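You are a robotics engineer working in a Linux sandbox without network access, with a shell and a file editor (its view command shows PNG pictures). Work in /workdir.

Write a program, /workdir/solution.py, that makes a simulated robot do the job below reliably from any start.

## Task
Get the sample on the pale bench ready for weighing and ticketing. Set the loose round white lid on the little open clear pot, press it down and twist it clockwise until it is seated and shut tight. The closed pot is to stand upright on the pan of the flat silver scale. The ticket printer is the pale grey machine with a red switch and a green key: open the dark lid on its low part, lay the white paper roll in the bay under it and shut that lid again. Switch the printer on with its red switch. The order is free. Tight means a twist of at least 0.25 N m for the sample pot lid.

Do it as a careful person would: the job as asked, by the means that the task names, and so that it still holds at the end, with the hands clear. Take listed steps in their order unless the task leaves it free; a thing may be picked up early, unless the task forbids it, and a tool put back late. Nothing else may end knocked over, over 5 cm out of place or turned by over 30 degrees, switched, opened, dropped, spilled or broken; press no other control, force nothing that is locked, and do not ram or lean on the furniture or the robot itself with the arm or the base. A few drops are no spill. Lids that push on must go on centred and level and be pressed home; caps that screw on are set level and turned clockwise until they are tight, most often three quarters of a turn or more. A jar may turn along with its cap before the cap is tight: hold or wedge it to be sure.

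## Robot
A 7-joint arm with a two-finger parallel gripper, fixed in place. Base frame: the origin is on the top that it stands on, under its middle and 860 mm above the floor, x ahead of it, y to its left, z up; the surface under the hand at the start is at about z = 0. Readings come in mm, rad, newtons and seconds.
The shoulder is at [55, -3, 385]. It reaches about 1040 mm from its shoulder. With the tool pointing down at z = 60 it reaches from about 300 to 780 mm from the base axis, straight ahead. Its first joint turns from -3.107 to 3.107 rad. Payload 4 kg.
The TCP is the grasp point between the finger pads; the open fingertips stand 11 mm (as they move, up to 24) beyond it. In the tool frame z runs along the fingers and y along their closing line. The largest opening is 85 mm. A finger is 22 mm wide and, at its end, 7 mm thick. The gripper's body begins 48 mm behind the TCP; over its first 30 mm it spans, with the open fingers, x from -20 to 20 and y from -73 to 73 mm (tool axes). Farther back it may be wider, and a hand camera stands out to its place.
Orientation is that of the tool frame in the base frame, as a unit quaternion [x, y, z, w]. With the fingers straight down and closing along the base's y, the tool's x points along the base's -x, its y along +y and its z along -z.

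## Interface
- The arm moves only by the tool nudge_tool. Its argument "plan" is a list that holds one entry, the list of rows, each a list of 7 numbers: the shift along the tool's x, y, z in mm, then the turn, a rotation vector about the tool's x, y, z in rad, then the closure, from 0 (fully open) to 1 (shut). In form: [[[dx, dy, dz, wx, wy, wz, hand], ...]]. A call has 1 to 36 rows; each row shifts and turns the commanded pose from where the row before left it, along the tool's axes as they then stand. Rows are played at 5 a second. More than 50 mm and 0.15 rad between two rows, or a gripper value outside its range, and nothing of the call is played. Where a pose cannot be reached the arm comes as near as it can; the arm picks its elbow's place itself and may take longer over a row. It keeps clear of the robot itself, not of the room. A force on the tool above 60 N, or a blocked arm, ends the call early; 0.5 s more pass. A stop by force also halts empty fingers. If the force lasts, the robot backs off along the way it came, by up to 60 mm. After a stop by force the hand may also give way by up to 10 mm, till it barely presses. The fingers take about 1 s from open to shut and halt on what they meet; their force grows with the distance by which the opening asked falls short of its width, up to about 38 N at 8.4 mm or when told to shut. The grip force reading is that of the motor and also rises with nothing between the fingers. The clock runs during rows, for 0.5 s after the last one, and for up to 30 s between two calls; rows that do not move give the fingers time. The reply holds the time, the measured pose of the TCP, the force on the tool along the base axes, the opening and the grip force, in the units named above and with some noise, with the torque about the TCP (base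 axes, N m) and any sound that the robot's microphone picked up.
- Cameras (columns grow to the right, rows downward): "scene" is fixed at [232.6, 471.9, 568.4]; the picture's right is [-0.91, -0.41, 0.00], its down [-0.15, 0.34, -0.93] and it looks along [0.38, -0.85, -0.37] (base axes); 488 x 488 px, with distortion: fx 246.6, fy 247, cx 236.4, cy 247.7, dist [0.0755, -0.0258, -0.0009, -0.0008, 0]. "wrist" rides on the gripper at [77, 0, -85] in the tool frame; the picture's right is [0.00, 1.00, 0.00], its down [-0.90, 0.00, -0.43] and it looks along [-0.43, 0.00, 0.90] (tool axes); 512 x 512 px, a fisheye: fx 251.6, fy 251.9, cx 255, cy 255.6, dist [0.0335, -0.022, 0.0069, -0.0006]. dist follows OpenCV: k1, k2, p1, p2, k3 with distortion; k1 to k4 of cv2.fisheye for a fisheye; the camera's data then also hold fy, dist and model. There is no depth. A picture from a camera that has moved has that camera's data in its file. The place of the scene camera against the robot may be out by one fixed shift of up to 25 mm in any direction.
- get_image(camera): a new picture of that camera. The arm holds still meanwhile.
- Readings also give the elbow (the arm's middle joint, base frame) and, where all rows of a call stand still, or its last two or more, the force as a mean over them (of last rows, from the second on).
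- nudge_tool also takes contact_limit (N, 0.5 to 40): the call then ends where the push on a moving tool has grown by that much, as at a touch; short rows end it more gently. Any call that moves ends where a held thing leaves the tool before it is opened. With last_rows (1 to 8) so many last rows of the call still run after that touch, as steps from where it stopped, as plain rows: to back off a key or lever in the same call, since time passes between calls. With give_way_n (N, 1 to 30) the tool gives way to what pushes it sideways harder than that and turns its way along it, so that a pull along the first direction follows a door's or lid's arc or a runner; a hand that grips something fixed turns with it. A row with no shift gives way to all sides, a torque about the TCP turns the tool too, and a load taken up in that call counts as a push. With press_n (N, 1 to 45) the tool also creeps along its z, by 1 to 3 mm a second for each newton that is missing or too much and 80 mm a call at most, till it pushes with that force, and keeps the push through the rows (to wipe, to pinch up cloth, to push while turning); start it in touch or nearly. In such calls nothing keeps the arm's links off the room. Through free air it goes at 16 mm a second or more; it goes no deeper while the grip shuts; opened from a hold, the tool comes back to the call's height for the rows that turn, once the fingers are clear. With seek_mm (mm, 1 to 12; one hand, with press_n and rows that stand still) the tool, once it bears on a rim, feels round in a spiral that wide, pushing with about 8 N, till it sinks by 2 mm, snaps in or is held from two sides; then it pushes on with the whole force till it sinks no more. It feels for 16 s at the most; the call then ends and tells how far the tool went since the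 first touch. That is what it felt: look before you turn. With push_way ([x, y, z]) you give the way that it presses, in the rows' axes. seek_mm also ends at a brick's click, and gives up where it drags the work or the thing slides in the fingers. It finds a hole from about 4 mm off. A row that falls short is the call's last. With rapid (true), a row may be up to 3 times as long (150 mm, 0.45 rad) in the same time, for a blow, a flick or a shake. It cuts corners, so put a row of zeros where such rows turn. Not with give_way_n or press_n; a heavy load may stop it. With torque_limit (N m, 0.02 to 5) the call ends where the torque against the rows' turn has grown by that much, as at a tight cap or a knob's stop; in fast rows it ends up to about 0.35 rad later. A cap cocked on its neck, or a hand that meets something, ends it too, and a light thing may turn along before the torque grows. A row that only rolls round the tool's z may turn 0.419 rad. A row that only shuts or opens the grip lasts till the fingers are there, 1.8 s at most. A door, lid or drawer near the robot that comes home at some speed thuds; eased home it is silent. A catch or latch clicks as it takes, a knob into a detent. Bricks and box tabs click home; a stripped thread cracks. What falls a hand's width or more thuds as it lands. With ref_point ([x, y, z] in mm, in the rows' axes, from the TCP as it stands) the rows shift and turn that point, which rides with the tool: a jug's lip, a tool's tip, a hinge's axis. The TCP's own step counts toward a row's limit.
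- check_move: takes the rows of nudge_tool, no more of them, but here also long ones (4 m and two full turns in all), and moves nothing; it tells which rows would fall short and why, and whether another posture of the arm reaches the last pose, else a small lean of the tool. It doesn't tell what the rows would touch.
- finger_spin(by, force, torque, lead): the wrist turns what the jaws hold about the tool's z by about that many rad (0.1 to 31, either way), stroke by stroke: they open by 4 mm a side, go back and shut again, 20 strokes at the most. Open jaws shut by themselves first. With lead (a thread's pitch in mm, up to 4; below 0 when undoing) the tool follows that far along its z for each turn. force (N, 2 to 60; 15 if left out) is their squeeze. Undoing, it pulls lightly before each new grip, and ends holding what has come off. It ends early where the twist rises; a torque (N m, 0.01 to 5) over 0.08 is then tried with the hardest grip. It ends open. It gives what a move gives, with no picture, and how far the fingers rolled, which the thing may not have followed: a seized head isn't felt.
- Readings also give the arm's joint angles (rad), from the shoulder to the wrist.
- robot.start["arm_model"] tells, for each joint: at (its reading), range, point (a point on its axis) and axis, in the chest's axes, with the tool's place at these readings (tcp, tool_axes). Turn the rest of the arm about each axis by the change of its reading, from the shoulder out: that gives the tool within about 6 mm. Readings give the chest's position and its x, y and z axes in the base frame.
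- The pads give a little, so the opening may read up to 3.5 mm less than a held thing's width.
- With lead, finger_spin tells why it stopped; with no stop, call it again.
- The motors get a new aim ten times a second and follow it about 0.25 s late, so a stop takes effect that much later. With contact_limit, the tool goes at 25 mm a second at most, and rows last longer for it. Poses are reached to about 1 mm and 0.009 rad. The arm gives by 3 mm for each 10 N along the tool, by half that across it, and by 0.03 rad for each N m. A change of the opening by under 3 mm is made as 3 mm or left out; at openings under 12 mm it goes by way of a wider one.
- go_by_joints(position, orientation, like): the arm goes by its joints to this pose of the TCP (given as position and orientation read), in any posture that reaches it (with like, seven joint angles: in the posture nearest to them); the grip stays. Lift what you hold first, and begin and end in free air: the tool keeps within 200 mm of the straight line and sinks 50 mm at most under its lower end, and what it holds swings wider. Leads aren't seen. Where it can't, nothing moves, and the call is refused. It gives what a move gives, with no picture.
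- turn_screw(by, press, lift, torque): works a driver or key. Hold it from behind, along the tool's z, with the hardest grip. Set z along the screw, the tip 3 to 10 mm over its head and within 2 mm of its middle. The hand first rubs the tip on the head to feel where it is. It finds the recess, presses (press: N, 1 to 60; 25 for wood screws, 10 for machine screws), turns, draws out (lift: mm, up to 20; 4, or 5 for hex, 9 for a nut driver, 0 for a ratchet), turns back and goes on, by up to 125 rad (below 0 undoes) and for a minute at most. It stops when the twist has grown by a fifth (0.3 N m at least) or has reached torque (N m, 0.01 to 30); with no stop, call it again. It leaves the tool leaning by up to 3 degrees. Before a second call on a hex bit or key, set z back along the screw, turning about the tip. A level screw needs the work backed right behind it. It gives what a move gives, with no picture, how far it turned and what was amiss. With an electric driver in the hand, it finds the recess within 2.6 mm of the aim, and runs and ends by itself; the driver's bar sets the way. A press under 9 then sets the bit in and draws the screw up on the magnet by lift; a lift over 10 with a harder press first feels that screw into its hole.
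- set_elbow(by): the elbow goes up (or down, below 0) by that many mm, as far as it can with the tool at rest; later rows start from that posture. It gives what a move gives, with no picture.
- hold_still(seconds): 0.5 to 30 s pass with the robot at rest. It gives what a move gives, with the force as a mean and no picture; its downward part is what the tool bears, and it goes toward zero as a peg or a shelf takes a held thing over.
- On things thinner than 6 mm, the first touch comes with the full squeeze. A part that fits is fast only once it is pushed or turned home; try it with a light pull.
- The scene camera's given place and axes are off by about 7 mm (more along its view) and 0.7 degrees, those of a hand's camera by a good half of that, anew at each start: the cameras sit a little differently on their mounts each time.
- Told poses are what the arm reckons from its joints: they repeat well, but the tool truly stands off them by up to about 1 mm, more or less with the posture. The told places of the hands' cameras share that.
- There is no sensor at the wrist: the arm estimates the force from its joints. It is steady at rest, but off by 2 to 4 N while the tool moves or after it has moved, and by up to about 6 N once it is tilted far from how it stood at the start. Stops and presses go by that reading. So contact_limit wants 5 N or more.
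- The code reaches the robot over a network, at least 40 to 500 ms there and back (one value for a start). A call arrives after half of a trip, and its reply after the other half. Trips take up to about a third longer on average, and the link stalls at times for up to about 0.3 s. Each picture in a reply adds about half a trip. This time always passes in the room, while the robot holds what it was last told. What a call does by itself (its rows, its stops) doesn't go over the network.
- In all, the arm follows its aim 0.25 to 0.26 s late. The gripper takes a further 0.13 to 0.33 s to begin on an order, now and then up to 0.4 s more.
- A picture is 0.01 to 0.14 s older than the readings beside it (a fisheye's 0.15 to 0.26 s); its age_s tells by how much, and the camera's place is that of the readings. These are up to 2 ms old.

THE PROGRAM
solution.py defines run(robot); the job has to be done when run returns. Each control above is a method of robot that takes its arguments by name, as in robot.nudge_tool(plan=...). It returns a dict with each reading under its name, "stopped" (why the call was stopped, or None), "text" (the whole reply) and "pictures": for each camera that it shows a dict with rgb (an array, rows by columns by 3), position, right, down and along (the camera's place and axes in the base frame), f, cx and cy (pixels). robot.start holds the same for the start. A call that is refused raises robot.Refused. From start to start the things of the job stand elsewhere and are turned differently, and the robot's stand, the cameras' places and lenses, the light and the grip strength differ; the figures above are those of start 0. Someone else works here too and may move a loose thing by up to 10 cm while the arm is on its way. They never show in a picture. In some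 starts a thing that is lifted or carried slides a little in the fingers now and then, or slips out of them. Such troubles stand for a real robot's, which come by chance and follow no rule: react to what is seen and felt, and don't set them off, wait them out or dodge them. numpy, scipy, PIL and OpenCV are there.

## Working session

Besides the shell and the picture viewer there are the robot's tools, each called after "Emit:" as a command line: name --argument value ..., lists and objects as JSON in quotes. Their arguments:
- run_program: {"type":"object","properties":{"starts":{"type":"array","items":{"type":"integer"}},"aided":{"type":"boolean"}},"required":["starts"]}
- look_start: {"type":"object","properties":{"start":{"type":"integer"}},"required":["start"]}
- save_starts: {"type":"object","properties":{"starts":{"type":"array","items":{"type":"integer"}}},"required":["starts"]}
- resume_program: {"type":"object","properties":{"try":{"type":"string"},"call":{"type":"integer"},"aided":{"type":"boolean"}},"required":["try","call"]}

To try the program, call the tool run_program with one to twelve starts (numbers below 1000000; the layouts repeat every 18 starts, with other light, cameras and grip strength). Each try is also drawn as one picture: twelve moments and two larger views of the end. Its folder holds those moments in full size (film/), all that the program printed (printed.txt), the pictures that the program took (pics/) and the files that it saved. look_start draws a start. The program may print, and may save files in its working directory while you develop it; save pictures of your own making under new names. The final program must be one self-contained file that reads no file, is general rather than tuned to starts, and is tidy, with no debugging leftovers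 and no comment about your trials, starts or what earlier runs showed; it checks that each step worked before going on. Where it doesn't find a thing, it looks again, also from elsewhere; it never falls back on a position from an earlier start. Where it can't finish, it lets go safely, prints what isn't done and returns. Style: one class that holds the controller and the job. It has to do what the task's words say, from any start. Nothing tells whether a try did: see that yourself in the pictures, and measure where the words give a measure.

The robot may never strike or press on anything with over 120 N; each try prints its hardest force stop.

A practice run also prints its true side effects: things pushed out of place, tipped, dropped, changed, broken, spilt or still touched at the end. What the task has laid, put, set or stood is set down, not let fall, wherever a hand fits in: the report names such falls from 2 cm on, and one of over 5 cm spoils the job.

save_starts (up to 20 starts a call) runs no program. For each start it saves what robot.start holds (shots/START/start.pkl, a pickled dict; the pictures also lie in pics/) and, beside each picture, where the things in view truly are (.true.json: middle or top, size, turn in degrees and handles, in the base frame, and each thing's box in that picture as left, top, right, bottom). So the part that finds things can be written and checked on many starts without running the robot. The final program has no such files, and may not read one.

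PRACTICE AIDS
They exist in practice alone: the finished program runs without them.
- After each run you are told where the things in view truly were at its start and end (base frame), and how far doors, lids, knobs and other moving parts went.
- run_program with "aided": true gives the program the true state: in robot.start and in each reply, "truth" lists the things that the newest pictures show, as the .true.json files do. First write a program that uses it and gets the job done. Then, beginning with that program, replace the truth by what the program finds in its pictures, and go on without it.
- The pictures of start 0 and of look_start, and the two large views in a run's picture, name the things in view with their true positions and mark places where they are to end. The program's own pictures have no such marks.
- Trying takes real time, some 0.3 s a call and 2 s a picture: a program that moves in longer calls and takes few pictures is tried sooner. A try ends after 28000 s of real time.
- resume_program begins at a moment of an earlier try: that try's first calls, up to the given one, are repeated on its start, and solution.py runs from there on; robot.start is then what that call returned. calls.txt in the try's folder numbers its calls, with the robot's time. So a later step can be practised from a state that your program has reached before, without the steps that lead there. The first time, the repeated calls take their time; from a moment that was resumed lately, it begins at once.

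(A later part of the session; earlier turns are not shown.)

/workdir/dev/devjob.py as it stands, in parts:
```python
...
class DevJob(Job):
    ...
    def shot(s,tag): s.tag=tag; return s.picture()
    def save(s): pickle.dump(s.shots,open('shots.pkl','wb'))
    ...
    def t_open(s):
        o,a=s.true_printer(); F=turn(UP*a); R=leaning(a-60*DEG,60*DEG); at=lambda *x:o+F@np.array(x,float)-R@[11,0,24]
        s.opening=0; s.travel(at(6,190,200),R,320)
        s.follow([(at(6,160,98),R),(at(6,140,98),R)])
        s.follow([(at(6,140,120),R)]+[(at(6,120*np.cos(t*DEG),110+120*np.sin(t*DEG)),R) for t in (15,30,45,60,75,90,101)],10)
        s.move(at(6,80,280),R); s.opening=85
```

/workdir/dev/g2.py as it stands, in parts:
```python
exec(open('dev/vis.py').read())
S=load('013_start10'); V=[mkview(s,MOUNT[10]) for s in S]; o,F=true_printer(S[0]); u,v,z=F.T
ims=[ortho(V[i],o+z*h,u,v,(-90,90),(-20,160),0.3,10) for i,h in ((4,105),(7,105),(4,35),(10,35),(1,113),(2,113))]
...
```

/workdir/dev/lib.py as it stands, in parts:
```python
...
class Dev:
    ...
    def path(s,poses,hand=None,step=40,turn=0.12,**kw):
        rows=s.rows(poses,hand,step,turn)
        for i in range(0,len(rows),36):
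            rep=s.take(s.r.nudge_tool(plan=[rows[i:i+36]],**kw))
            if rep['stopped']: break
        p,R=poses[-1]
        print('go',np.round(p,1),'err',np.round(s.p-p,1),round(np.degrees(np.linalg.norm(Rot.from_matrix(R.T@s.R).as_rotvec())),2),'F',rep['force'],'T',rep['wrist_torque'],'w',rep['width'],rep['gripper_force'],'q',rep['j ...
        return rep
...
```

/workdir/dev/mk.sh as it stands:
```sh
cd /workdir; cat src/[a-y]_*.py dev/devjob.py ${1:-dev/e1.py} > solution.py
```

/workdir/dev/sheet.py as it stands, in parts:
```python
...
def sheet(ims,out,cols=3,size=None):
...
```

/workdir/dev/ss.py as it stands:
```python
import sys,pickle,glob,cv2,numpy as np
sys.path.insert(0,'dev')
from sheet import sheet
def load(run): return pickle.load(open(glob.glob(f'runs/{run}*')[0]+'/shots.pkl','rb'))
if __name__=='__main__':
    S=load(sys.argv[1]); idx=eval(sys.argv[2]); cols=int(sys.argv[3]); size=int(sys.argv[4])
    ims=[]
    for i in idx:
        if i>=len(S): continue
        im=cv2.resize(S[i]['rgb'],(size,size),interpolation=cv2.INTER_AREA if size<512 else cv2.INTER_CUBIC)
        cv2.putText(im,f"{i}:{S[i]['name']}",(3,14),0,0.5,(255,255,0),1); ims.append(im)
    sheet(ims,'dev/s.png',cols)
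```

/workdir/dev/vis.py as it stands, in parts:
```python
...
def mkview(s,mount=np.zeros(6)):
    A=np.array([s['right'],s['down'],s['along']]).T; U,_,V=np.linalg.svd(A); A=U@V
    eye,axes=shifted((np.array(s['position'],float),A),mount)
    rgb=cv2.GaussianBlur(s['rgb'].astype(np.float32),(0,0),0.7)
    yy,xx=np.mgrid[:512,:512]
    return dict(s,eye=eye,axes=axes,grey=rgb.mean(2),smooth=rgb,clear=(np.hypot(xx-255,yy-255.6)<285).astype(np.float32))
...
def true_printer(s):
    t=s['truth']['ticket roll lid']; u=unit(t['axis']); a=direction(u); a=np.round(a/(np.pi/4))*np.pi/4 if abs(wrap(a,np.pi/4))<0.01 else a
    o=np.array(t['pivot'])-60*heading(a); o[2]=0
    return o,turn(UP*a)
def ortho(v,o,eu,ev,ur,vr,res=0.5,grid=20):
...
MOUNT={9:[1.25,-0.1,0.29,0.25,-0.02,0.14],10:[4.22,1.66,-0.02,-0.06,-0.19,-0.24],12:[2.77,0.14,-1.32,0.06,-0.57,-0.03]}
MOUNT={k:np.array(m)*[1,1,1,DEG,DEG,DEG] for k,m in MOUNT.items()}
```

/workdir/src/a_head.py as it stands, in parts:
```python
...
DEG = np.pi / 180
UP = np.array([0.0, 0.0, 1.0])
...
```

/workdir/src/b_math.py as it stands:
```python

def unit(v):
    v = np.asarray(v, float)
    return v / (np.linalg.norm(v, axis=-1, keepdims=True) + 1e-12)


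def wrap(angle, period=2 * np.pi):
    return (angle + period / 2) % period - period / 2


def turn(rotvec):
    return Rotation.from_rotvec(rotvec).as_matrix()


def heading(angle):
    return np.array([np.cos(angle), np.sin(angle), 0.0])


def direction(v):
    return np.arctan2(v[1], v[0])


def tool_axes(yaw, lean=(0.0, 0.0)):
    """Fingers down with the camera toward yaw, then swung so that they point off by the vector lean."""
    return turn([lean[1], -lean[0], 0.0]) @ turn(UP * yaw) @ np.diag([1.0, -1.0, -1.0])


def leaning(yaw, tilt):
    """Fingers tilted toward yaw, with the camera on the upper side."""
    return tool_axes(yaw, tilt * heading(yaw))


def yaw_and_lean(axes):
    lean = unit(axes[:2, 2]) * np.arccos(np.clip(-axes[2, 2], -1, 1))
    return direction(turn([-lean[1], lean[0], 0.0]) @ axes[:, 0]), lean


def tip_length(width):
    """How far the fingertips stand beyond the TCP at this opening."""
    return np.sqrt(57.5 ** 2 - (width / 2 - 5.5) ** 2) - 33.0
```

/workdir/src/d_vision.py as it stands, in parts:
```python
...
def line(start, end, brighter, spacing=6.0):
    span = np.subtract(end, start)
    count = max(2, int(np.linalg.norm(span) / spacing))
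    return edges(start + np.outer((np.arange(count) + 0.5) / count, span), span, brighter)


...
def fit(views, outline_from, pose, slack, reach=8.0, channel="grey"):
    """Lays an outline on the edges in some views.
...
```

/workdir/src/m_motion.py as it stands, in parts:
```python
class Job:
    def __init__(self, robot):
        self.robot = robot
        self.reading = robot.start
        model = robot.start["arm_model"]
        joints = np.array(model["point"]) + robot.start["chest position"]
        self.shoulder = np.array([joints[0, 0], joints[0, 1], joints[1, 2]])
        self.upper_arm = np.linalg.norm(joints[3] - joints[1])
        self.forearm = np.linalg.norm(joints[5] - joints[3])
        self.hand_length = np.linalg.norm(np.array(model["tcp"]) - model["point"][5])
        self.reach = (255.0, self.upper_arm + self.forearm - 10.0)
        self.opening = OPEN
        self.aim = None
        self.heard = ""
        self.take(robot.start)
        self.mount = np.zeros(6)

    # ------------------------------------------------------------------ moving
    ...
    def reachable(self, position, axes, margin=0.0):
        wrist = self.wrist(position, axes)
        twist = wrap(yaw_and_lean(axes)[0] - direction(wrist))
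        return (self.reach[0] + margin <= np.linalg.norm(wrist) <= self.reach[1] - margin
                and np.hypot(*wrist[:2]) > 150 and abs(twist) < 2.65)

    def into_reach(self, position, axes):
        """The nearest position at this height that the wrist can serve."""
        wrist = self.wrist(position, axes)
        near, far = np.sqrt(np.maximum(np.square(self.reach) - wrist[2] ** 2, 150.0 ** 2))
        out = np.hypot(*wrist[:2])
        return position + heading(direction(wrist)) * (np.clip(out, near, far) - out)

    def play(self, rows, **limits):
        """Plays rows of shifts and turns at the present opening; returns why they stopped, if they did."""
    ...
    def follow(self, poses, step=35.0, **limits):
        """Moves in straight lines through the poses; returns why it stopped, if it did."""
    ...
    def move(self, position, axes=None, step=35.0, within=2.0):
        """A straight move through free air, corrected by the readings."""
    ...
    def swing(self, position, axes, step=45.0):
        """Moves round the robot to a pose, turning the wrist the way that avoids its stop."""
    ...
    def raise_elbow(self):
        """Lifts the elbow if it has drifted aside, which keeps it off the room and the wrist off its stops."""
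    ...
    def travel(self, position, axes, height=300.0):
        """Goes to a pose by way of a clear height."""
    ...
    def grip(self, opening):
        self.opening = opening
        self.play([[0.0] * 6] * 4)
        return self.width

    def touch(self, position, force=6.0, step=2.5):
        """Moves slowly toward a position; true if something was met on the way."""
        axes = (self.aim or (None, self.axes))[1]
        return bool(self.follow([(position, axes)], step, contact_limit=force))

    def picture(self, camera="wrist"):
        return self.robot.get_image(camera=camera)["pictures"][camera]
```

View /workdir/dev/s.png

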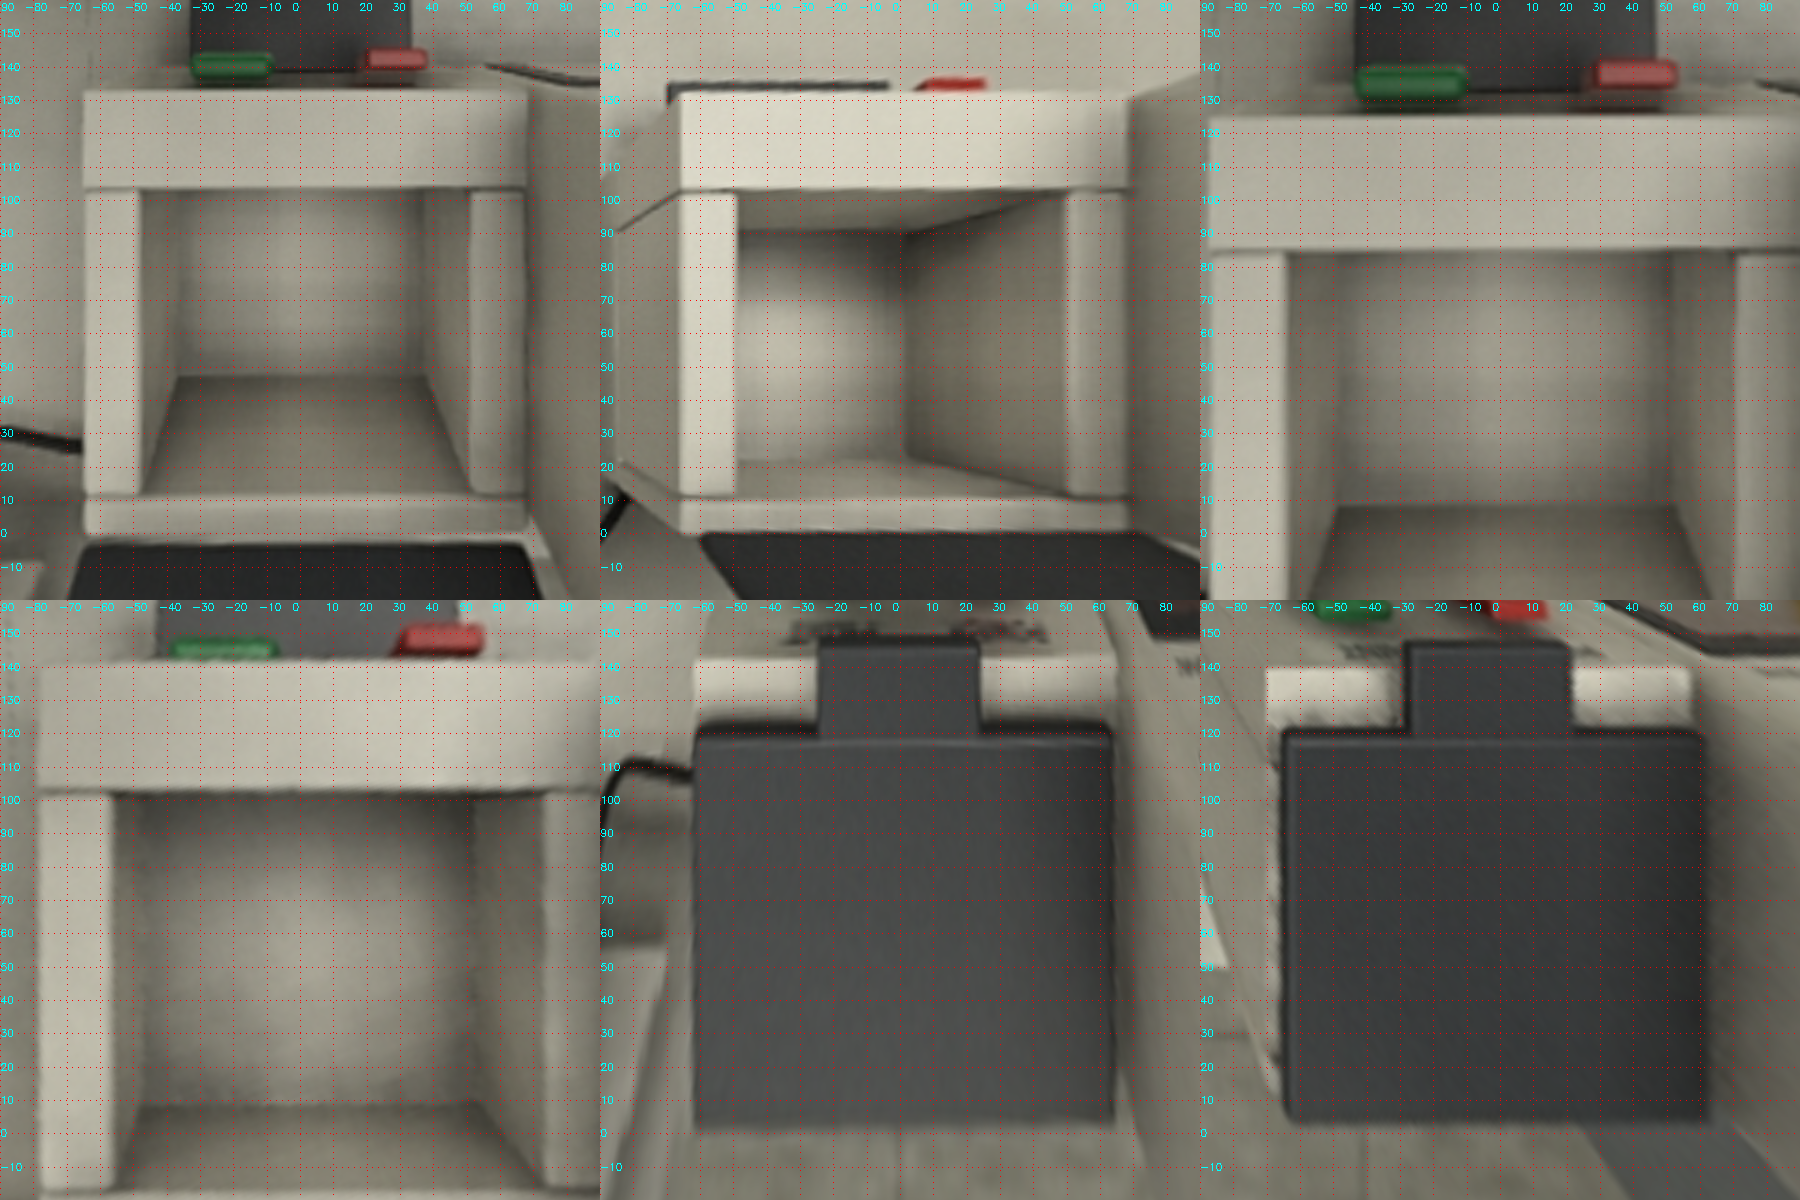

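```bash
cd /workdir; cut -c1-230 runs/005_start12/printed.txt | tail -14; cat > dev/g3.py <<'E'
exec(open('dev/vis.py').read())
def tri(name,tag,a,b,br,reach=5):
    out=[]
    for n in (10,12):
        S=load(f'013_start{n}'); S2=[s for s in load(f'012_start{n}') if s['name']=='printer'] if tag=='shut' else []
        V=[mkview(s,MOUNT[n]) for s in [s for s in S if s['name']==tag]+S2]; pose=true_printer(S[0])
        L=line(np.array(a,float),np.array(b,float),br,2.0); d=np.abs(unit(np.subtract(b,a)))
        p,q=fit(V,lambda e:L,pose,[*(4*(d<0.9)),0,0,0],reach)
        out.append('%s q%.2f'%(np.round(((p[0]-pose[0])@pose[1]+(np.array(a)+b)/2)[d<0.9],1),q))
    print('%-22s'%name,*out)
tri('lid back top','shut',(-50,-1,114),(50,-1,114),(0,-1,0.3))
tri('lid right(tower) top','shut',(63,10,114),(63,105,114),(1,0,0.3))
tri('lid left low','shut',(-61,10,107),(-61,105,107),(-1,0,-1))
tri('lid front low','shut',(-58,118,107),(-35,118,107),(0,1,-1))
tri('tab front low','shut',(-20,145,110),(20,145,110),(0,1,-1))
tri('tab right','shut',(25,122,113),(25,142,113),(1,0,0))
tri('tab left','shut',(-24,122,110),(-24,142,110),(-1,0,0))
tri('housing front top','open',(-60,133,105),(60,133,105),(0,-1,1))
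tri('housing left top','open',(-65,10,105),(-65,125,105),(1,0,1))
tri('bay left rim','open',(-48,15,105),(-48,98,105),(-1,0,0.3))
tri('bay right rim','open',(51,15,105),(51,98,105),(1,0,1))
tri('bay back rim','open',(-42,10,105),(45,10,105),(0,-1,1))
tri('bay front rim','open',(-42,103,105),(45,103,105),(0,1,0.3))
tri('bay floor back','open',(-42,10,35),(45,10,35),(0,1,-1))
tri('open lid low edge','open',(-55,2,110),(55,2,110),(0,1,-1))
tri('open lid left','open',(-61,-5,130),(-61,-28,215),(-1,0,0))
tri('tray front','open',(-35,166,36),(35,166,36),(0,1,-1))
tri('tray right','open',(42,145,38),(42,163,38),(1,0,0))
tri('tray left','open',(-40,145,38),(-40,163,38),(-1,0,0))
S=load('013_start10'); V=[mkview(s,MOUNT[10]) for s in S]; o,F=true_printer(S[0]); u,v,z=F.T
ims=[ortho(V[i],o+v*h,u,z,(-80,200),(-5,205),0.33,10) for i,h in ((3,134),(8,134))]
d=-np.sin(14*DEG)*v+np.cos(14*DEG)*z; nrm=np.cross(u,d)
ims+=[ortho(V[7],o-61*u,v,z,(-100,180),(60,270),0.33,10),ortho(V[8],o+110*z-3*nrm,u,d,(-140,140),(-30,180),0.33,10)]
sheet(ims,'dev/s.png',2)
E
python3 dev/g3.py
```

```text
go [218. 443. 122.] err [-0.7  0.1  0.9] 0.34 F [-0.2, -5.2, 0.9] T [0.58, -0.26, -0.03] w 0.0 23.1 q [1.306, 0.759, 0.12, 1.777, -0.143, 0.613, 0.475] None t 129.4
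go [218. 443. 160.] err [-0.5  3.   0. ] 0.8 F [0.1, 0.5, -1.6] T [-0.11, 0.05, -0.06] w 0.0 22.9 q [1.316, 0.698, 0.131, 1.733, -0.122, 0.73, 0.454] None t 130.4
go [218. 383. 160.] err [ 0.8 -0.5  0.7] 0.18 F [-0.8, 1.0, -0.9] T [-0.31, 0.0, 0.02] w 0.0 22.9 q [1.257, 0.606, 0.115, 1.946, -0.113, 0.602, 0.499] None t 131.5
go [218. 383. 140.] err [-0.2  0.5 -1.1] 0.18 F [0.0, 1.1, 0.5] T [-0.09, -0.08, 0.11] w 0.0 22.7 q [1.25, 0.651, 0.103, 1.962, -0.12, 0.534, 0.504] None t 132.4
go [218. 383. 110.] err [ 0.   0.3 18.8] 0.14 F [0.7, 0.4, 0.5] T [-0.08, 0.02, 0.04] w 0.0 19.7 q [1.244, 0.672, 0.096, 1.969, -0.12, 0.504, 0.504] stopped in row 6: the force on the tool changed by as much as was asked; the comm
TOUCH top [  2.2 119.8 128.8] [0.4, 0.2, 0.0] 0.0
go [218. 383. 140.] err [-0.3 -0.1 -0.2] 0.3 F [0.7, 0.8, -1.1] T [-0.35, 0.1, 0.05] w 0.0 22.6 q [1.246, 0.648, 0.099, 1.967, -0.115, 0.531, 0.501] None t 136.7
go [218. 443. 160.] err [ 0.1  0.1 -0.2] 0.66 F [0.1, -1.1, -0.9] T [0.11, -0.21, 0.06] w 0.0 22.9 q [1.3, 0.693, 0.11, 1.747, -0.099, 0.716, 0.436] None t 137.8
go [275. 443. 160.] err [-0.1  1.  -0.7] 0.23 F [-0.3, -1.1, -1.2] T [0.06, -0.16, 0.11] w 0.0 23.5 q [1.171, 0.724, 0.091, 1.672, -0.094, 0.747, 0.536] None t 138.9
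go [276. 443. 140.] err [-0.2 -1.   0.2] 0.23 F [0.0, -1.0, 0.6] T [0.11, -0.05, 0.19] w 0.0 22.9 q [1.164, 0.757, 0.084, 1.688, -0.096, 0.7, 0.539] None t 139.8
go [276. 443. 110.] err [ 0.1 -1.  19.1] 0.26 F [-0.7, 0.0, 1.3] T [-0.22, 0.11, 0.23] w 0.0 23.1 q [1.162, 0.778, 0.08, 1.691, -0.096, 0.675, 0.539] stopped in row 7: the force on the tool changed by as much as was asked; the com
TOUCH topleft [-56.2  60.8 129.1] [-0.7, 0.4, 0.7] 0.0
go [276. 443. 140.] err [-0.3 -0.2 -0.4] 0.3 F [-1.1, 0.5, -1.1] T [-0.03, -0.07, 0.03] w 0.0 23.0 q [1.173, 0.761, 0.087, 1.681, -0.087, 0.707, 0.527] None t 144.2
go [220. 373. 270.] err [-0.2  0.4  0.4] 0.3 F [-0.7, -0.9, -1.1] T [0.09, 0.0, 0.01] w 70.0 0.1 q [1.229, 0.384, 0.086, 1.855, -0.038, 0.901, 0.445] None t 145.7
lid back top           [  0.9 112.4] q1.00 [  3.2 110.9] q1.00
lid right(tower) top   [ 65.  111.6] q1.00 [ 66.4 109.2] q0.74
lid left low           [-63.6 108.3] q0.98 [-63.3 105.2] q0.80
lid front low          [117.  106.6] q0.92 [118.7 105.5] q0.95
tab front low          [144.9 107.8] q0.82 [146.7 107.2] q0.61
tab right              [ 24.6 110.8] q0.93 [ 25.  109.7] q0.90
tab left               [-25.9 108.6] q0.93 [-25.4 107.1] q0.92
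housing front top      [133.  103.9] q0.96 [133.8 102.4] q0.97
housing left top       [-65.2 103.3] q0.98 [-66.  102.3] q1.00
bay left rim           [-48.5 103. ] q1.00 [-49.3 101.8] q0.98
bay right rim          [ 51.9 102.7] q1.00 [ 52.7 100.6] q1.00
bay back rim           [ 10.  103.2] q1.00 [ 8.5 99.8] q1.00
bay front rim          [103.6 104.2] q1.00 [103.8 102.2] q1.00
bay floor back         [ 9.2 35.4] q0.84 [ 8.8 32. ] q0.76
open lid low edge      [  2.4 111.5] q1.00 [  1.  108.4] q1.00
open lid left          [-63.6 -15.6] q0.97 [-65.1 -17.7] q0.71
tray front             [165.2  32.9] q1.00 [166.9  33. ] q1.00
tray right             [46.9 35.3] q0.81 [47.9 33.9] q0.69
tray left              [-44.2  32.8] q0.87 [-44.2  29.7] q0.78
```

View /workdir/dev/s.png

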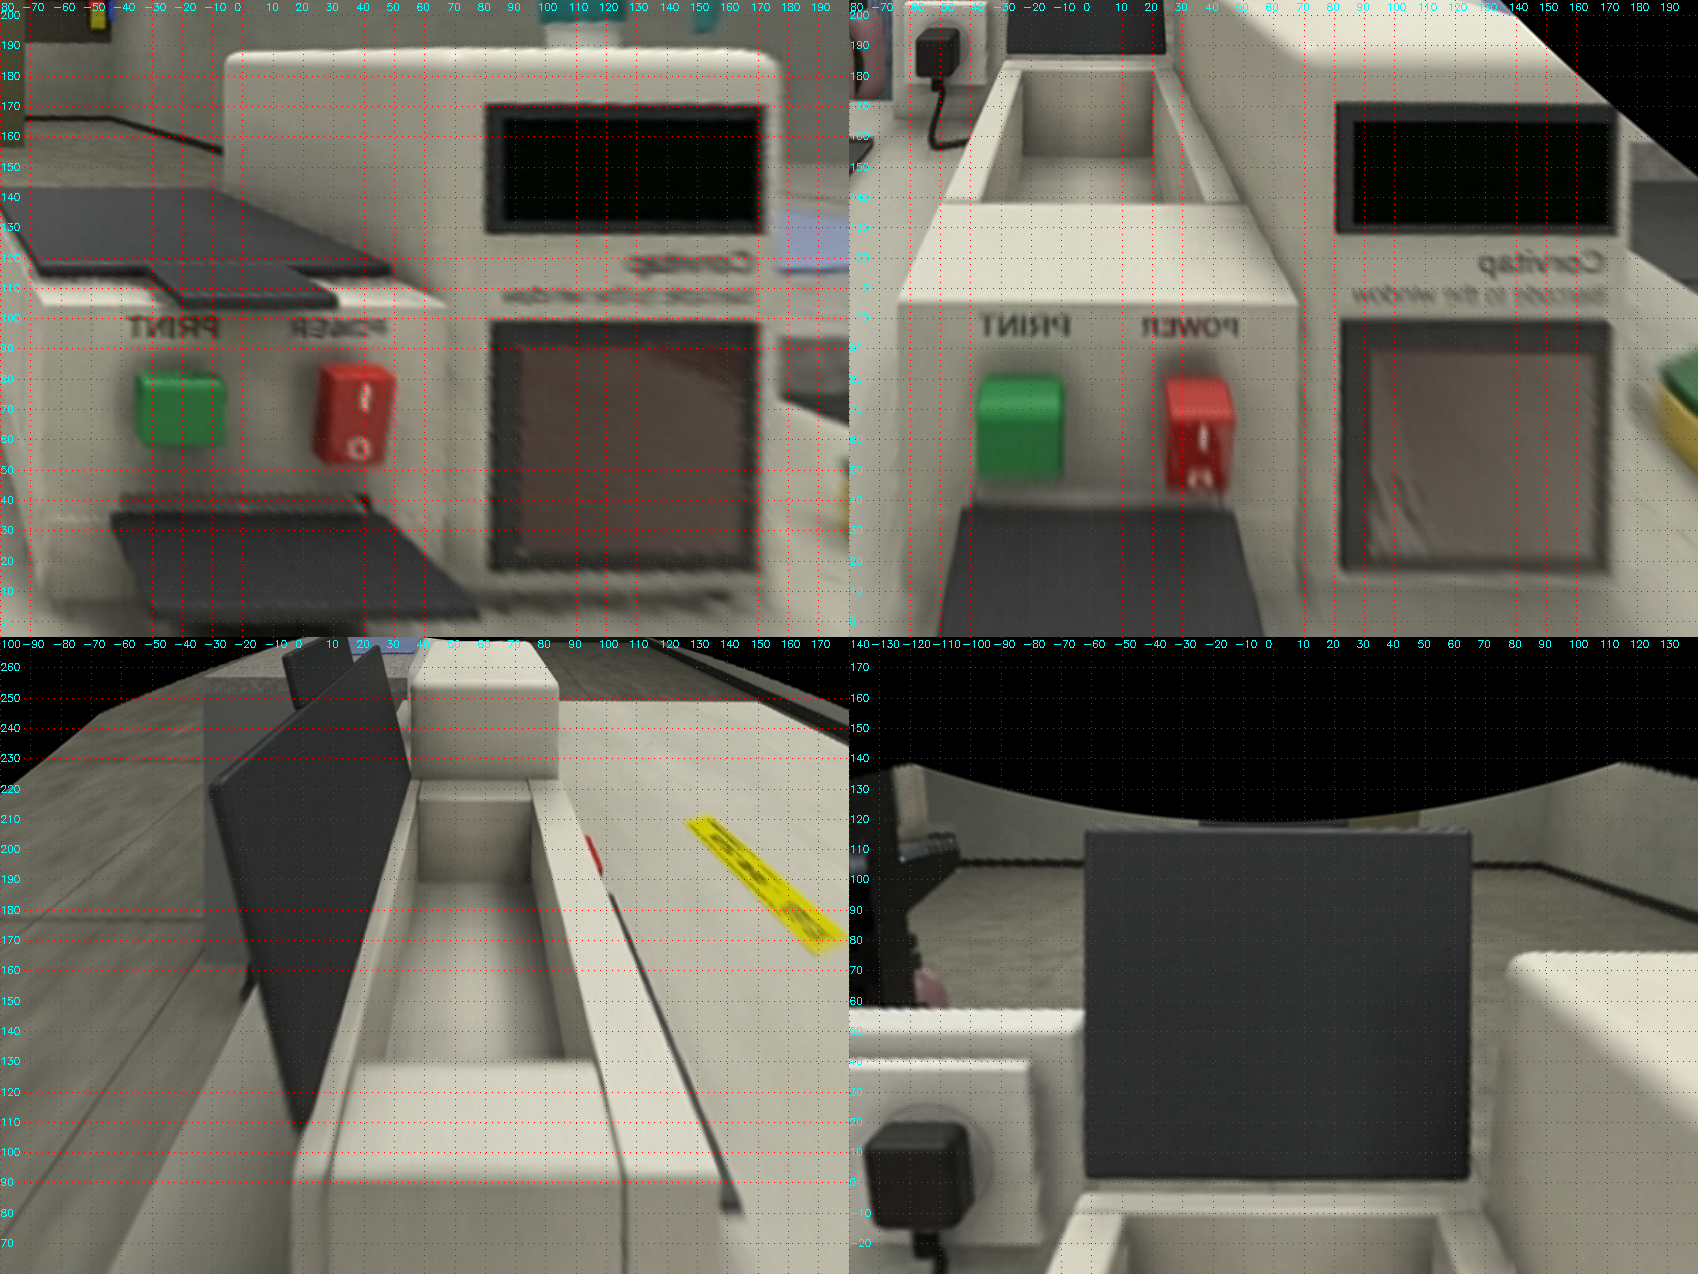

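```bash
cd /workdir; cat > dev/e3.py <<'E'
def run(robot):
    j=DevJob(robot)
    j.shot('start')
    j.t_open()
    j.opening=52
    for v,al,be in ((57,0,5),(60,0,5),(63,0,5),(58,0,0),(58,20,5)):
        j.shot('x'); o,a=j.true_printer(); F=turn(UP*a)
        R=F@turn([be*DEG*-1,0,0])@turn([0,-al*DEG,0])@tool_axes(np.pi)
        p=o+F@[2,v,85]
        j.travel(p-R[:,2]*90,R,200); j.move(p-R[:,2]*40)
        hit=j.touch(p+R[:,2]*20,5,2)
        print(v,al,be,hit,np.round((j.position-o)@F,1),np.round(F.T@R[:,2],2),np.round(j.reading['force']@F,1),j.width,j.reading['joint angles'][6])
        j.shot('in'); print(np.round(j.truth['ticket roll lid']['now'],1),j.truth['ticket roll lid']['pivot'])
        j.move(p-R[:,2]*90)
    j.save()
E
sh dev/mk.sh dev/e3.py
```

```text
(no output)
```

Emit:
run_program --starts '[12]' --aided true

```text
start 12: the program ran to its end; ended at 72 s after 48 calls; force stops 0; side effects: none; picture: runs/014_start12/film.png
truly, at the start (base frame, mm): sample pot middle [694.0, -13.0, 20.0], turned 120.0 degrees; check scale pan top [540.0, 258.0, 18.0], turned 0.0 degrees; ticket roll lid middle [219.0, 439.0, 110.0], turned to -0.0 degrees (shut 0.0, open 105.0); ticket roll middle [322.0, -61.0, 26.0], turned 171.0 degrees; ticket station power switch middle [187.0, 364.0, 72.0], turned to -8.0 degrees (shut -8.0, open 8.0)
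truly, at the end (base frame, mm): sample pot middle [694.0, -13.0, 20.0], turned 120.0 degrees; check scale pan top [540.0, 258.0, 18.0], turned 0.0 degrees; ticket roll lid middle [219.0, 519.0, 172.0], turned to 105.0 degrees (shut 0.0, open 105.0); ticket roll middle [322.0, -61.0, 26.0], turned 171.0 degrees; ticket roll bay top [218.0, 446.0, 35.0], turned 0.0 degrees; green print key middle [242.0, 365.0, 73.0], slid to -0.0 (shut 0.0, open 4.0); price ticket station middle [159.0, 421.0, 95.0], turned 0.0 degrees; price ticket station plug middle [360.0, 558.0, 85.0], turned 0.0 degrees; price ticket station cord middle [317.0, 534.0, 14.0]; rubber stamp middle [350.0, 300.0, 39.0], turned 10.0 degrees; ink pad middle [470.0, 470.0, 8.0], turned 0.0 degrees; return slip card middle [320.0, 175.0, 0.0], turned 4.0 degrees; old yellow offer ticket middle [130.0, 180.0, 0.0], turned -12.0 degrees; spray bottle middle [-70.0, 510.0, 135.0], turned 60.0 degrees; check scale middle [540.0, 240.0, 9.0], turned 0.0 degrees; slate blue tester bottle pump middle [640.0, 487.0, 194.0], slid to -0.0 (shut 0.0, open 8.0)
truly, parts that move: ticket roll lid turns from 0 (shut) to 105 (open) degrees: -0 at the start, -0 to 105 on the way, 105 at the end; ticket station power switch turns from -8 (shut) to 8 (open) degrees: -8 at the start, -8 to -8 on the way, -8 at the end; green print key slides from 0 (shut) to 4 (open) mm: -0 at the start, -0 to -0 on the way, -0 at the end; slate blue tester bottle pump slides from 0 (shut) to 8 (open) mm: -0 at the start, -0 to -0 on the way, -0 at the end; spray bottle trigger turns from 0 (shut) to 20 (open) degrees: -0 at the start, -0 to -0 on the way, -0 at the end
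57 0 5 True [ 2.5 56.9 88.9] [-0.   -0.09 -1.  ] [ 2.5 -1.3 -0.2] 52.4 -0.71
103.9 [160.0, 503.0, 110.0]
60 0 5 True [ 2.1 60.8 90.6] [-0.   -0.09 -1.  ] [ 0.4 -0.8  1.9] 52.4 -0.709
103.9 [160.0, 503.0, 110.0]
63 0 5 True [  1.8  64.8 116.7] [-0.   -0.09 -1.  ] [ 1.3 -1.7 -2.1] 52.0 -0.742
103.9 [160.0, 503.0, 110.0]
58 0 0 True [ 1.5 57.5 96.3] [ 0.  0. -1.] [ 0.7  1.3 -1.7] 52.4 -0.853
105.0 [160.0, 503.0, 110.0]
58 20 5 True [-0.7 57.7 92. ] [ 0.34 -0.08 -0.94] [-0.4  0.6 -0.7] 52.4 -0.471
105.0 [160.0, 503.0, 110.0]
```

```bash
cd /workdir; cat > src/a_head.py <<'E'
"""Loads the ticket printer and switches it on, caps the sample pot and stands it on the scale.

Lengths are in mm and angles in rad. A pose is a pair (position, rotation matrix). The bench top is z = 0.
The printer's own frame lies on the bench under the middle of its lid's hinge, with x along the hinge toward
the tall part and y toward the front. The scale's y points to its display.
"""
import cv2
import numpy as np
from scipy import ndimage
from scipy.spatial.transform import Rotation

DEG = np.pi / 180
ACROSS, AHEAD, UP = np.eye(3)
OPEN = 85.0

POT_RADIUS, POT_HEIGHT = 22.5, 40.0
LID_RADIUS, LID_HEIGHT = 25.3, 12.0
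CLOSED_HEIGHT = 43.0
ROLL_RADIUS, ROLL_LENGTH = 26.0, 78.0
PAN = np.array([0.0, -18.0, 18.0])
HINGE = np.array([0.0, 0.0, 110.0])
BAY = np.array([2.0, 55.0, 35.0])
SWITCH = np.array([34.0, 142.0, 82.0])

OVER_BENCH, OVER_PRINTER = 130.0, 300.0
E
cat > src/p_job.py <<'E'

    # ------------------------------------------------------------------ looking

    def picture(self):
        picture = self.robot.get_image(camera="wrist")["pictures"]["wrist"]
        return dict(picture, tool=(self.position, self.axes), width=self.width)

    def survey(self):
        """Looks over the whole bench and notes where the things are."""
        stations = np.arange(-80, 81, 40) * DEG
        pictures = []
        for bearing in stations[::1 if self.bearing(self.position) < 0 else -1]:
            self.travel(self.shoulder * [1, 1, 0] + 420 * heading(bearing) + 330 * UP, leaning(bearing, 30 * DEG), 330)
            pictures.append(self.picture())
        self.note_places(pictures)

    def place_of(self, name):
        for _ in range(2):
            if name not in self.places:
                self.survey()
        check(name in self.places, f"the {name} was not found")
        return self.places[name]

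    def approach(self, name, grasp_of, back=95.0):
        """Goes to just short of a thing and finds it anew from there; returns the tool's pose for it."""
        for _ in range(4):
            before = self.place_of(name)
            position, axes = grasp_of(before)
            for distance in (back, back + 130):
                self.travel(self.into_reach(position - axes @ [40, 0, distance], axes), axes, OVER_BENCH)
                found = self.find(name, self.picture(), before)
                if found:
                    break
            if not found:
                del self.places[name]
                continue
            self.places[name] = found
            if distance == back and np.linalg.norm(found[0] - before[0]) < 25:
                return grasp_of(found)
        raise RuntimeError(f"the {name} could not be made out from close by")

    # ------------------------------------------------------------------ handling

    def pick(self, name, grasp, width, opening):
        position, axes = grasp
        self.opening = opening
        self.move(position - axes[:, 2] * 60, axes)
        check(not self.touch(position, 8.0, 5.0), f"the fingers met something on the way to the {name}")
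        check(abs(self.grip(0.0) - width + 1) < 3.5, f"the fingers missed the {name}")
        self.held = (name, self.width)

    def let_go(self, opening=OPEN):
        self.held = None
        self.grip(opening)

    def set_down(self, position):
        """Lowers what is held until it rests, about at this position of the tool, and leaves it there."""
        self.move(position + UP * 6)
        check(self.touch(position - UP * 6, 6.0, 1.5), "nothing was felt under the thing being set down")
        self.let_go()
        self.move(self.position - self.axes[:, 2] * 70)

    def first_reachable(self, choices, what):
        """The first of some paths, each a list of poses, that the arm can follow."""
        for path in choices:
            if all(self.reachable(*pose) for pose in path):
                return path
        raise RuntimeError(f"{what} is out of reach")

    # ------------------------------------------------------------------ the printer

    def fingertip_path(self, points, tip, bearings, tilt, what):
        """Poses that lead a point of the shut fingers through points of the printer's frame."""
        origin, frame = self.places["printer"]
        turned = (frame @ leaning(bearing * DEG, tilt * DEG) for bearing in bearings)
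        return self.first_reachable(([(origin + frame @ p - axes @ tip, axes) for p in points] for axes in turned), what)

    def look_at_printer(self, tilt=50):
        """Finds the printer anew; returns the picture and how far its lid stands open."""
        for bearings in ((-70, -55, -90), (-50, -40, -100), (-85, -60, -45)):
            self.place_of("printer")
            self.opening = OPEN
            self.travel(*self.fingertip_path([(10, 90, 105)], (50, 0, 160), bearings, tilt, "the printer")[0], OVER_PRINTER)
            picture = self.picture()
            found = self.find_printer(picture)
            if found:
                self.places["printer"], angle = found
                return picture, angle
        del self.places["printer"]
        raise RuntimeError("the printer could not be made out from close by")

    def open_printer(self):
        """Lifts the lid by its tab with the shut fingertips and pushes it over its hinge."""
        for _ in range(3):
            angle = self.look_at_printer()[1] / DEG
            if angle > 98:
                return
            first = max(angle - 15, 0)
            under = [(6, 170, 97), (6, 138, 97), (6, 138, 120)] if angle < 25 else [round_hinge(6, 175, first), round_hinge(6, 120, first)]
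            arc = [round_hinge(6, 120, a) for a in np.linspace(first + 15, 102, 7)]
            path = self.fingertip_path(under + arc + [(6, 60, 280)], (11, 0, 24), (-60, -45, -75, -90), 60, "the printer's lid")
            self.opening = 0.0
            self.travel(*path[0], 0.0)
            self.follow(path[1:-1], 10.0)
            self.move(*path[-1])
        raise RuntimeError("the printer's lid does not open")

    def shut_printer(self):
        """Reaches behind the lid from the side, draws it over and presses it home."""
        for _ in range(3):
            angle = self.look_at_printer()[1] / DEG
            if angle < 2:
                return
            behind = max(angle + 18, 25)
            arc = [round_hinge(-40, 100, a) for a in np.linspace(behind, 15, 8)]
            points = [round_hinge(-110, 100, behind)] + arc + [(-40, 98, 114), (-50, 110, 200)]
            path = self.fingertip_path(points, (0, 0, 24), (-20, -30), 55, "the printer's lid")
            self.opening = 0.0
            self.travel(*path[0], OVER_PRINTER)
            self.follow(path[1:-2], 12.0)
            self.touch(path[-2][0], 6.0, 2.0)
            self.move(*path[-1])
        raise RuntimeError("the printer's lid does not shut")

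    def bay_pose(self, tilt):
        """The tool's axes over the bay: camera away from the tall part, hand leaning clear of the open lid."""
        return self.places["printer"][1] @ turn(-ACROSS * (6 * DEG + tilt / 8)) @ turn(-AHEAD * tilt) @ tool_axes(np.pi)

    def roll_grasp(self, roll):
        """A shallow grip across the roll that will leave it about level in the bay."""
        origin, frame = self.places["printer"]
        tilts = [t for t in np.arange(0, 41, 2) * DEG
                 if self.reachable(origin + frame @ (BAY + UP * 58), self.bay_pose(t), 6.0)]
        check(tilts, "the printer's bay is out of reach")
        choices = []
        for flip in (0.0, np.pi):
            for pitch in np.arange(-12, 41, 2) * DEG:
                tilt = min(tilts, key=lambda t: t + 0.9 * abs(t - pitch) + 10 * max(abs(t - pitch) - 13 * DEG, 0))
                depth = tip_length(2 * ROLL_RADIUS) + 11 * abs(np.tan(pitch)) - 8 / np.cos(pitch)
                for cant in np.arange(-26, 27, 2) * DEG:
                    axes = turn(UP * (direction(roll[1][:, 2]) + flip)) @ turn(ACROSS * cant) @ turn(AHEAD * pitch) @ tool_axes(0.0)
                    position = roll[0] - axes[:, 2] * depth
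                    if abs(tilt - pitch) < 15 * DEG and self.reachable(position, axes, 3.0):
                        choices.append((tilt + abs(tilt - pitch) + 3 * cant ** 2, tilt, position, axes))
        check(choices, "the roll is out of reach")
        _, self.bay_tilt, position, axes = min(choices, key=lambda choice: choice[0])
        return position, axes

    def lay_roll(self):
        position, axes = self.approach("roll", self.roll_grasp)
        self.pick("roll", (position, axes), 2 * ROLL_RADIUS, 64.0 if abs(axes[2, 1]) > 0.2 else 76.0)
        centre, roll_axes = self.places.pop("roll")
        in_hand = ((centre - position) @ axes, axes.T @ roll_axes)
        origin, frame = self.places["printer"]
        over_bay = self.bay_pose(self.bay_tilt)
        self.move(position - axes[:, 2] * 30)
        self.swing(self.into_reach(origin + frame @ (20, 260, 170), over_bay), over_bay)
        self.raise_elbow()
        self.move(origin + frame @ (BAY + UP * 115) - over_bay @ in_hand[0], over_bay)
        in_hand = self.find_held("roll", self.picture(), in_hand)
        position = origin + frame @ BAY - over_bay @ in_hand[0]
        position[2] = 90 + 16 * np.sin(self.bay_tilt)
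        self.move(position + UP * 62, within=1.0)
        self.touch(position - UP * 4, 6.0, 3.0)
        print("bay", np.round(self.bay_tilt / DEG), np.round((self.position - origin) @ frame, 1), round(position[2], 1))
        check(self.position[2] < position[2] + 10, "the roll met the bay's rim")
        self.move(self.position + UP * 1.5)
        self.let_go(2 * ROLL_RADIUS + 4.5)
        self.move(self.position + UP * 100 + frame[:, 1] * 3, step=15.0)

    def load_printer(self):
        if not self.loaded:
            self.open_printer()
            if not self.roll_in_bay(self.look_at_printer(25)[0]):
                self.lay_roll()
                check(self.roll_in_bay(self.look_at_printer(25)[0]), "the roll does not lie in the bay")
            self.loaded = True
        self.shut_printer()

    def switch_on(self):
        """Presses the upper end of the red rocker until the display lights."""
        for force in (6.0, 8.0, 10.0, None):
            if self.display_lit(self.look_at_printer()[0]):
                return
            check(force, "the printer's display stays dark")
            points = [SWITCH + (-20, 50, 20), SWITCH + AHEAD * 12, SWITCH - AHEAD * 6]
            path = self.fingertip_path(points, (11, 0, 24), (-60, -45, -75, -90), 60, "the switch")
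            self.opening = 0.0
            self.travel(*path[0], 0.0)
            self.move(*path[1], within=1.0)
            self.touch(path[2][0], force, 1.5)
            self.follow(path[1::-1])

    # ------------------------------------------------------------------ the pot

    def upright_grasp(self, pose, height, twist=0.0):
        """Fingers down over a round thing, leaning only as far as the arm's reach asks."""
        position = pose[0] * [1, 1, 0] + UP * height
        bearing = self.bearing(position)
        leans = sorted(np.arange(-30, 41, 5) * DEG, key=abs)
        return self.first_reachable(([(position, tool_axes(bearing + twist * (lean == 0), lean * heading(bearing)))]
                                     for lean in leans), "the place")[0]

    def roomy(self, position):
        """Whether the upright hand can twist freely here."""
        return self.reach[0] + 35 < np.hypot(*(position - self.shoulder)[:2]) < self.reach[1] - 50

    def shift_pot(self):
        """Brings the open pot along the bench toward its lid, to where the hand can twist over it."""
        position, axes = self.approach("pot", lambda pose: self.upright_grasp(pose, 34.0))
        way = unit((self.place_of("lid")[0] - position) * [1, 1, 0])
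        spots = [position + way * (d + 15) for d in range(0, 300, 5) if self.roomy(position + way * d)]
        check(spots, "there is no place to cap the pot")
        self.pick("pot", (position, axes), 2 * POT_RADIUS, 72.0)
        self.move(position + UP * 6)
        self.places["pot"] = (spots[0] * [1, 1, 0], np.eye(3))
        self.set_down(spots[0])

    def screw_on_lid(self):
        """Sets the lid on the pot and turns it down under a light push."""
        grip_height = tip_length(2 * LID_RADIUS) + 2.0
        position, axes = self.approach("lid", lambda pose: self.upright_grasp(pose, grip_height, 2.3))
        self.pick("lid", (position, axes), 2 * LID_RADIUS, 72.0)
        in_hand = ((self.places.pop("lid")[0] - position) @ axes, axes.T)
        neck = POT_HEIGHT - 6.0
        position, axes = self.approach("pot", lambda pose: self.upright_grasp(pose, neck + grip_height, 2.3), 55.0)
        in_hand = self.find_held("lid", self.picture(), in_hand)
        position = self.places["pot"][0] + UP * neck - axes @ in_hand[0]
        self.move(position + UP * 14, axes, within=0.8)
        self.touch(position - UP * 4, 6.0, 1.5)
        print("neck", np.round(self.position - position, 1))
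        check(self.position[2] < position[2] + 3, "the lid did not go over the pot's neck")
        self.play([[0.0] * 6] * 3 + [[0, 0, 0, 0, 0, 0.2]] * 24, press_n=22.0)
        print("turned", np.round(self.position - position, 1), self.reading["wrist_torque"], self.reading["stopped"])
        self.let_go(72.0)
        self.places["closed pot"] = (self.places.pop("pot")[0], np.eye(3))
        self.move(self.position + UP * 50)

    def tighten_lid(self):
        """Twists the lid with the fingertips pressed on its top, which holds the pot fast on the bench."""
        height = CLOSED_HEIGHT + tip_length(18.0)
        position, axes = self.approach("closed pot", lambda pose: self.upright_grasp(pose, height, 2.3), 70.0)
        self.opening = 18.0
        self.move(position + UP * 25, axes)
        self.move(position + UP * 8, within=0.8)
        check(self.touch(position - UP * 4, 6.0, 1.5), "the lid was not felt")
        print("top", np.round(self.position - position, 1))
        for _ in range(3):
            stopped = self.play([[0.0] * 6] * 5 + [[0, 0, 0, 0, 0, 0.05]] * 20, press_n=45.0, torque_limit=0.3)
            print("tight", np.round(self.position - position, 1), self.reading["wrist_torque"], self.reading["force"], self.reading["joint angles"][6], (stopped or "")[:60])
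        self.move(self.position + UP * 40)

    def cap_pot(self):
        if "closed pot" not in self.places:
            if not self.roomy(self.place_of("pot")[0]):
                self.shift_pot()
            self.screw_on_lid()
        self.tighten_lid()

    def weigh_pot(self):
        self.opening = OPEN
        self.approach("scale", lambda pose: self.upright_grasp(pose, 0.0), 200.0)
        origin, frame = self.places["scale"]
        pan = origin + frame @ PAN
        position, axes = self.approach("closed pot", lambda pose: self.upright_grasp(pose, 38.0))
        self.pick("closed pot", (position, axes), 2 * LID_RADIUS, 76.0)
        self.move(position + UP * (PAN[2] + 12))
        self.move(pan + UP * (position[2] + 12), step=20.0)
        self.set_down(pan + UP * position[2])
        self.places["closed pot"] = (pan, np.eye(3))
        self.approach("closed pot", lambda pose: self.upright_grasp(pose, 56.0))

    def work(self):
        self.survey()
        for step in (self.load_printer, self.switch_on, self.cap_pot, self.weigh_pot):
            step()
        self.move(self.into_reach(self.position + UP * 150, self.axes))
E
python3 - <<'E'
s=open('/workdir/src/m_motion.py').read()
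s=s[:s.index('\n    def picture(')]
s=s.replace('''        self.mount = np.zeros(6)
''','''        self.mount = None
        self.places = {}
        self.held = None
        self.loaded = False
        self.bay_tilt = 0.0
''')
s=s.replace('''            self.aim = None
        return reply["stopped"]''','''            self.aim = None
        if self.held:
            check(self.width > self.held[1] - 6, f"the {self.held[0]} slipped out of the fingers")
        return reply["stopped"]''')
open('/workdir/src/m_motion.py','w').write(s)
s=open('/workdir/src/b_math.py').read()
s+='''

def round_hinge(along, radius, degrees):
    """A point of the printer's frame on the arc of its lid."""
    return HINGE + turn(ACROSS * degrees * DEG) @ (along, radius, 0.0)


def check(condition, trouble):
    if not condition:
        raise RuntimeError(trouble)
'''
open('/workdir/src/b_math.py','w').write(s)
E
cat > dev/aided.py <<'E'

import pickle,sys,traceback
class DevJob(Job):
    def __init__(s,robot):
        s.truth={}; s.shots=[]
        Job.__init__(s,robot)
    def take(s,rep):
        for x in rep.get('truth') or []: s.truth[x['name']]=x
        if rep.get('stopped') and 'changed by as much' not in rep['stopped']: print('STOP',sys._getframe(3).f_code.co_name,rep['stopped'][:90])
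        return Job.take(s,rep)
    def picture(s):
        rep=s.robot.get_image(camera='wrist'); pic=rep['pictures']['wrist']
        for x in rep.get('truth') or []: s.truth[x['name']]=x
        d={k:v for k,v in pic.items() if k in('rgb','position','right','down','along','f','fy','cx','cy','dist','model','age_s')}
        f=sys._getframe(1); tag=f.f_code.co_name
        if tag=='approach': tag=f.f_locals['name']
        d.update(tool=(s.position,s.axes),name=tag,by=f.f_back.f_code.co_name,truth=dict(s.truth),width=s.width,seen=[x['name'] for x in rep.get('truth') or []]); s.shots.append(d)
        return d
    def true(s,name):
        T=s.truth
        if name=='printer':
            t=T['ticket roll lid']; a=direction(t['axis']); o=np.array(t['pivot'])-60*heading(a); o[2]=0
            return o,turn(UP*a)
        t=T[{'pot':'sample pot','lid':'sample pot lid','closed pot':'sample pot','roll':'ticket roll','scale':'check scale'}[name]]
        c=np.array(t['centre'],float)
        if name=='roll': return c,turn(UP*t['yaw']*DEG)@turn(AHEAD*np.pi/2)
        c[2]=round(c[2]-t['size'][2]/2)
        return c,turn(UP*(t['yaw']*DEG+np.pi)) if name=='scale' else np.eye(3)
    def note_places(s,pics):
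        for n in ('pot','lid','roll','scale','printer'):
            try: s.places[n]=s.true(n)
            except KeyError: print('no truth',n)
    def find(s,name,pic,near): return s.true(name)
    def find_printer(s,pic): return s.true('printer'),s.truth['ticket roll lid']['now']*DEG
    def find_held(s,name,pic,guess):
        c,A=s.true(name); p=(c-s.position)@s.axes
        print('held',name,np.round(p-guess[0],1),s.truth['ticket roll' if name=='roll' else 'sample pot lid']['tilt']); return guess
    def roll_in_bay(s,pic):
        o,F=s.true('printer'); t=s.truth['ticket roll']; p=(np.array(t['centre'])-o)@F
        return abs(p[0])<50 and 10<p[1]<100 and p[2]<65
    def display_lit(s,pic): return s.truth['ticket station power switch']['now']>0
    def extra(s):
        c=s.true('lid')[0]+UP*12; b=s.bearing(c)
        for yaw,lean,off in ((-2.2,(0,0),(60,0,120)),(0,(0.3,0),(20,20,130)),(2.2,(0,0),(0,-20,100)),(1.0,(-0.2,0.3),(80,10,140)),(-1.0,(0.1,-0.35),(30,-30,110))):
            R=tool_axes(b+yaw,lean); p=c-R@np.array(off,float)
            if s.reachable(p,R): s.travel(p,R,120); s.picture()
def run(robot):
    j=DevJob(robot)
    try:
        j.work(); 
    except Exception as e: print('FAIL',traceback.format_exc()[-500:])
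    pickle.dump(j.shots,open('shots.pkl','wb'))
_survey=Job.survey
def survey2(s):
    first=not s.places; _survey(s)
    if first: s.extra()
DevJob.survey=survey2
E
cat > dev/mk.sh <<'E'
cd /workdir; cat src/[a-y]_*.py ${1:-dev/aided.py} > solution.py; python3 -m py_compile solution.py
E
sh dev/mk.sh
```

```text
(no output)
```

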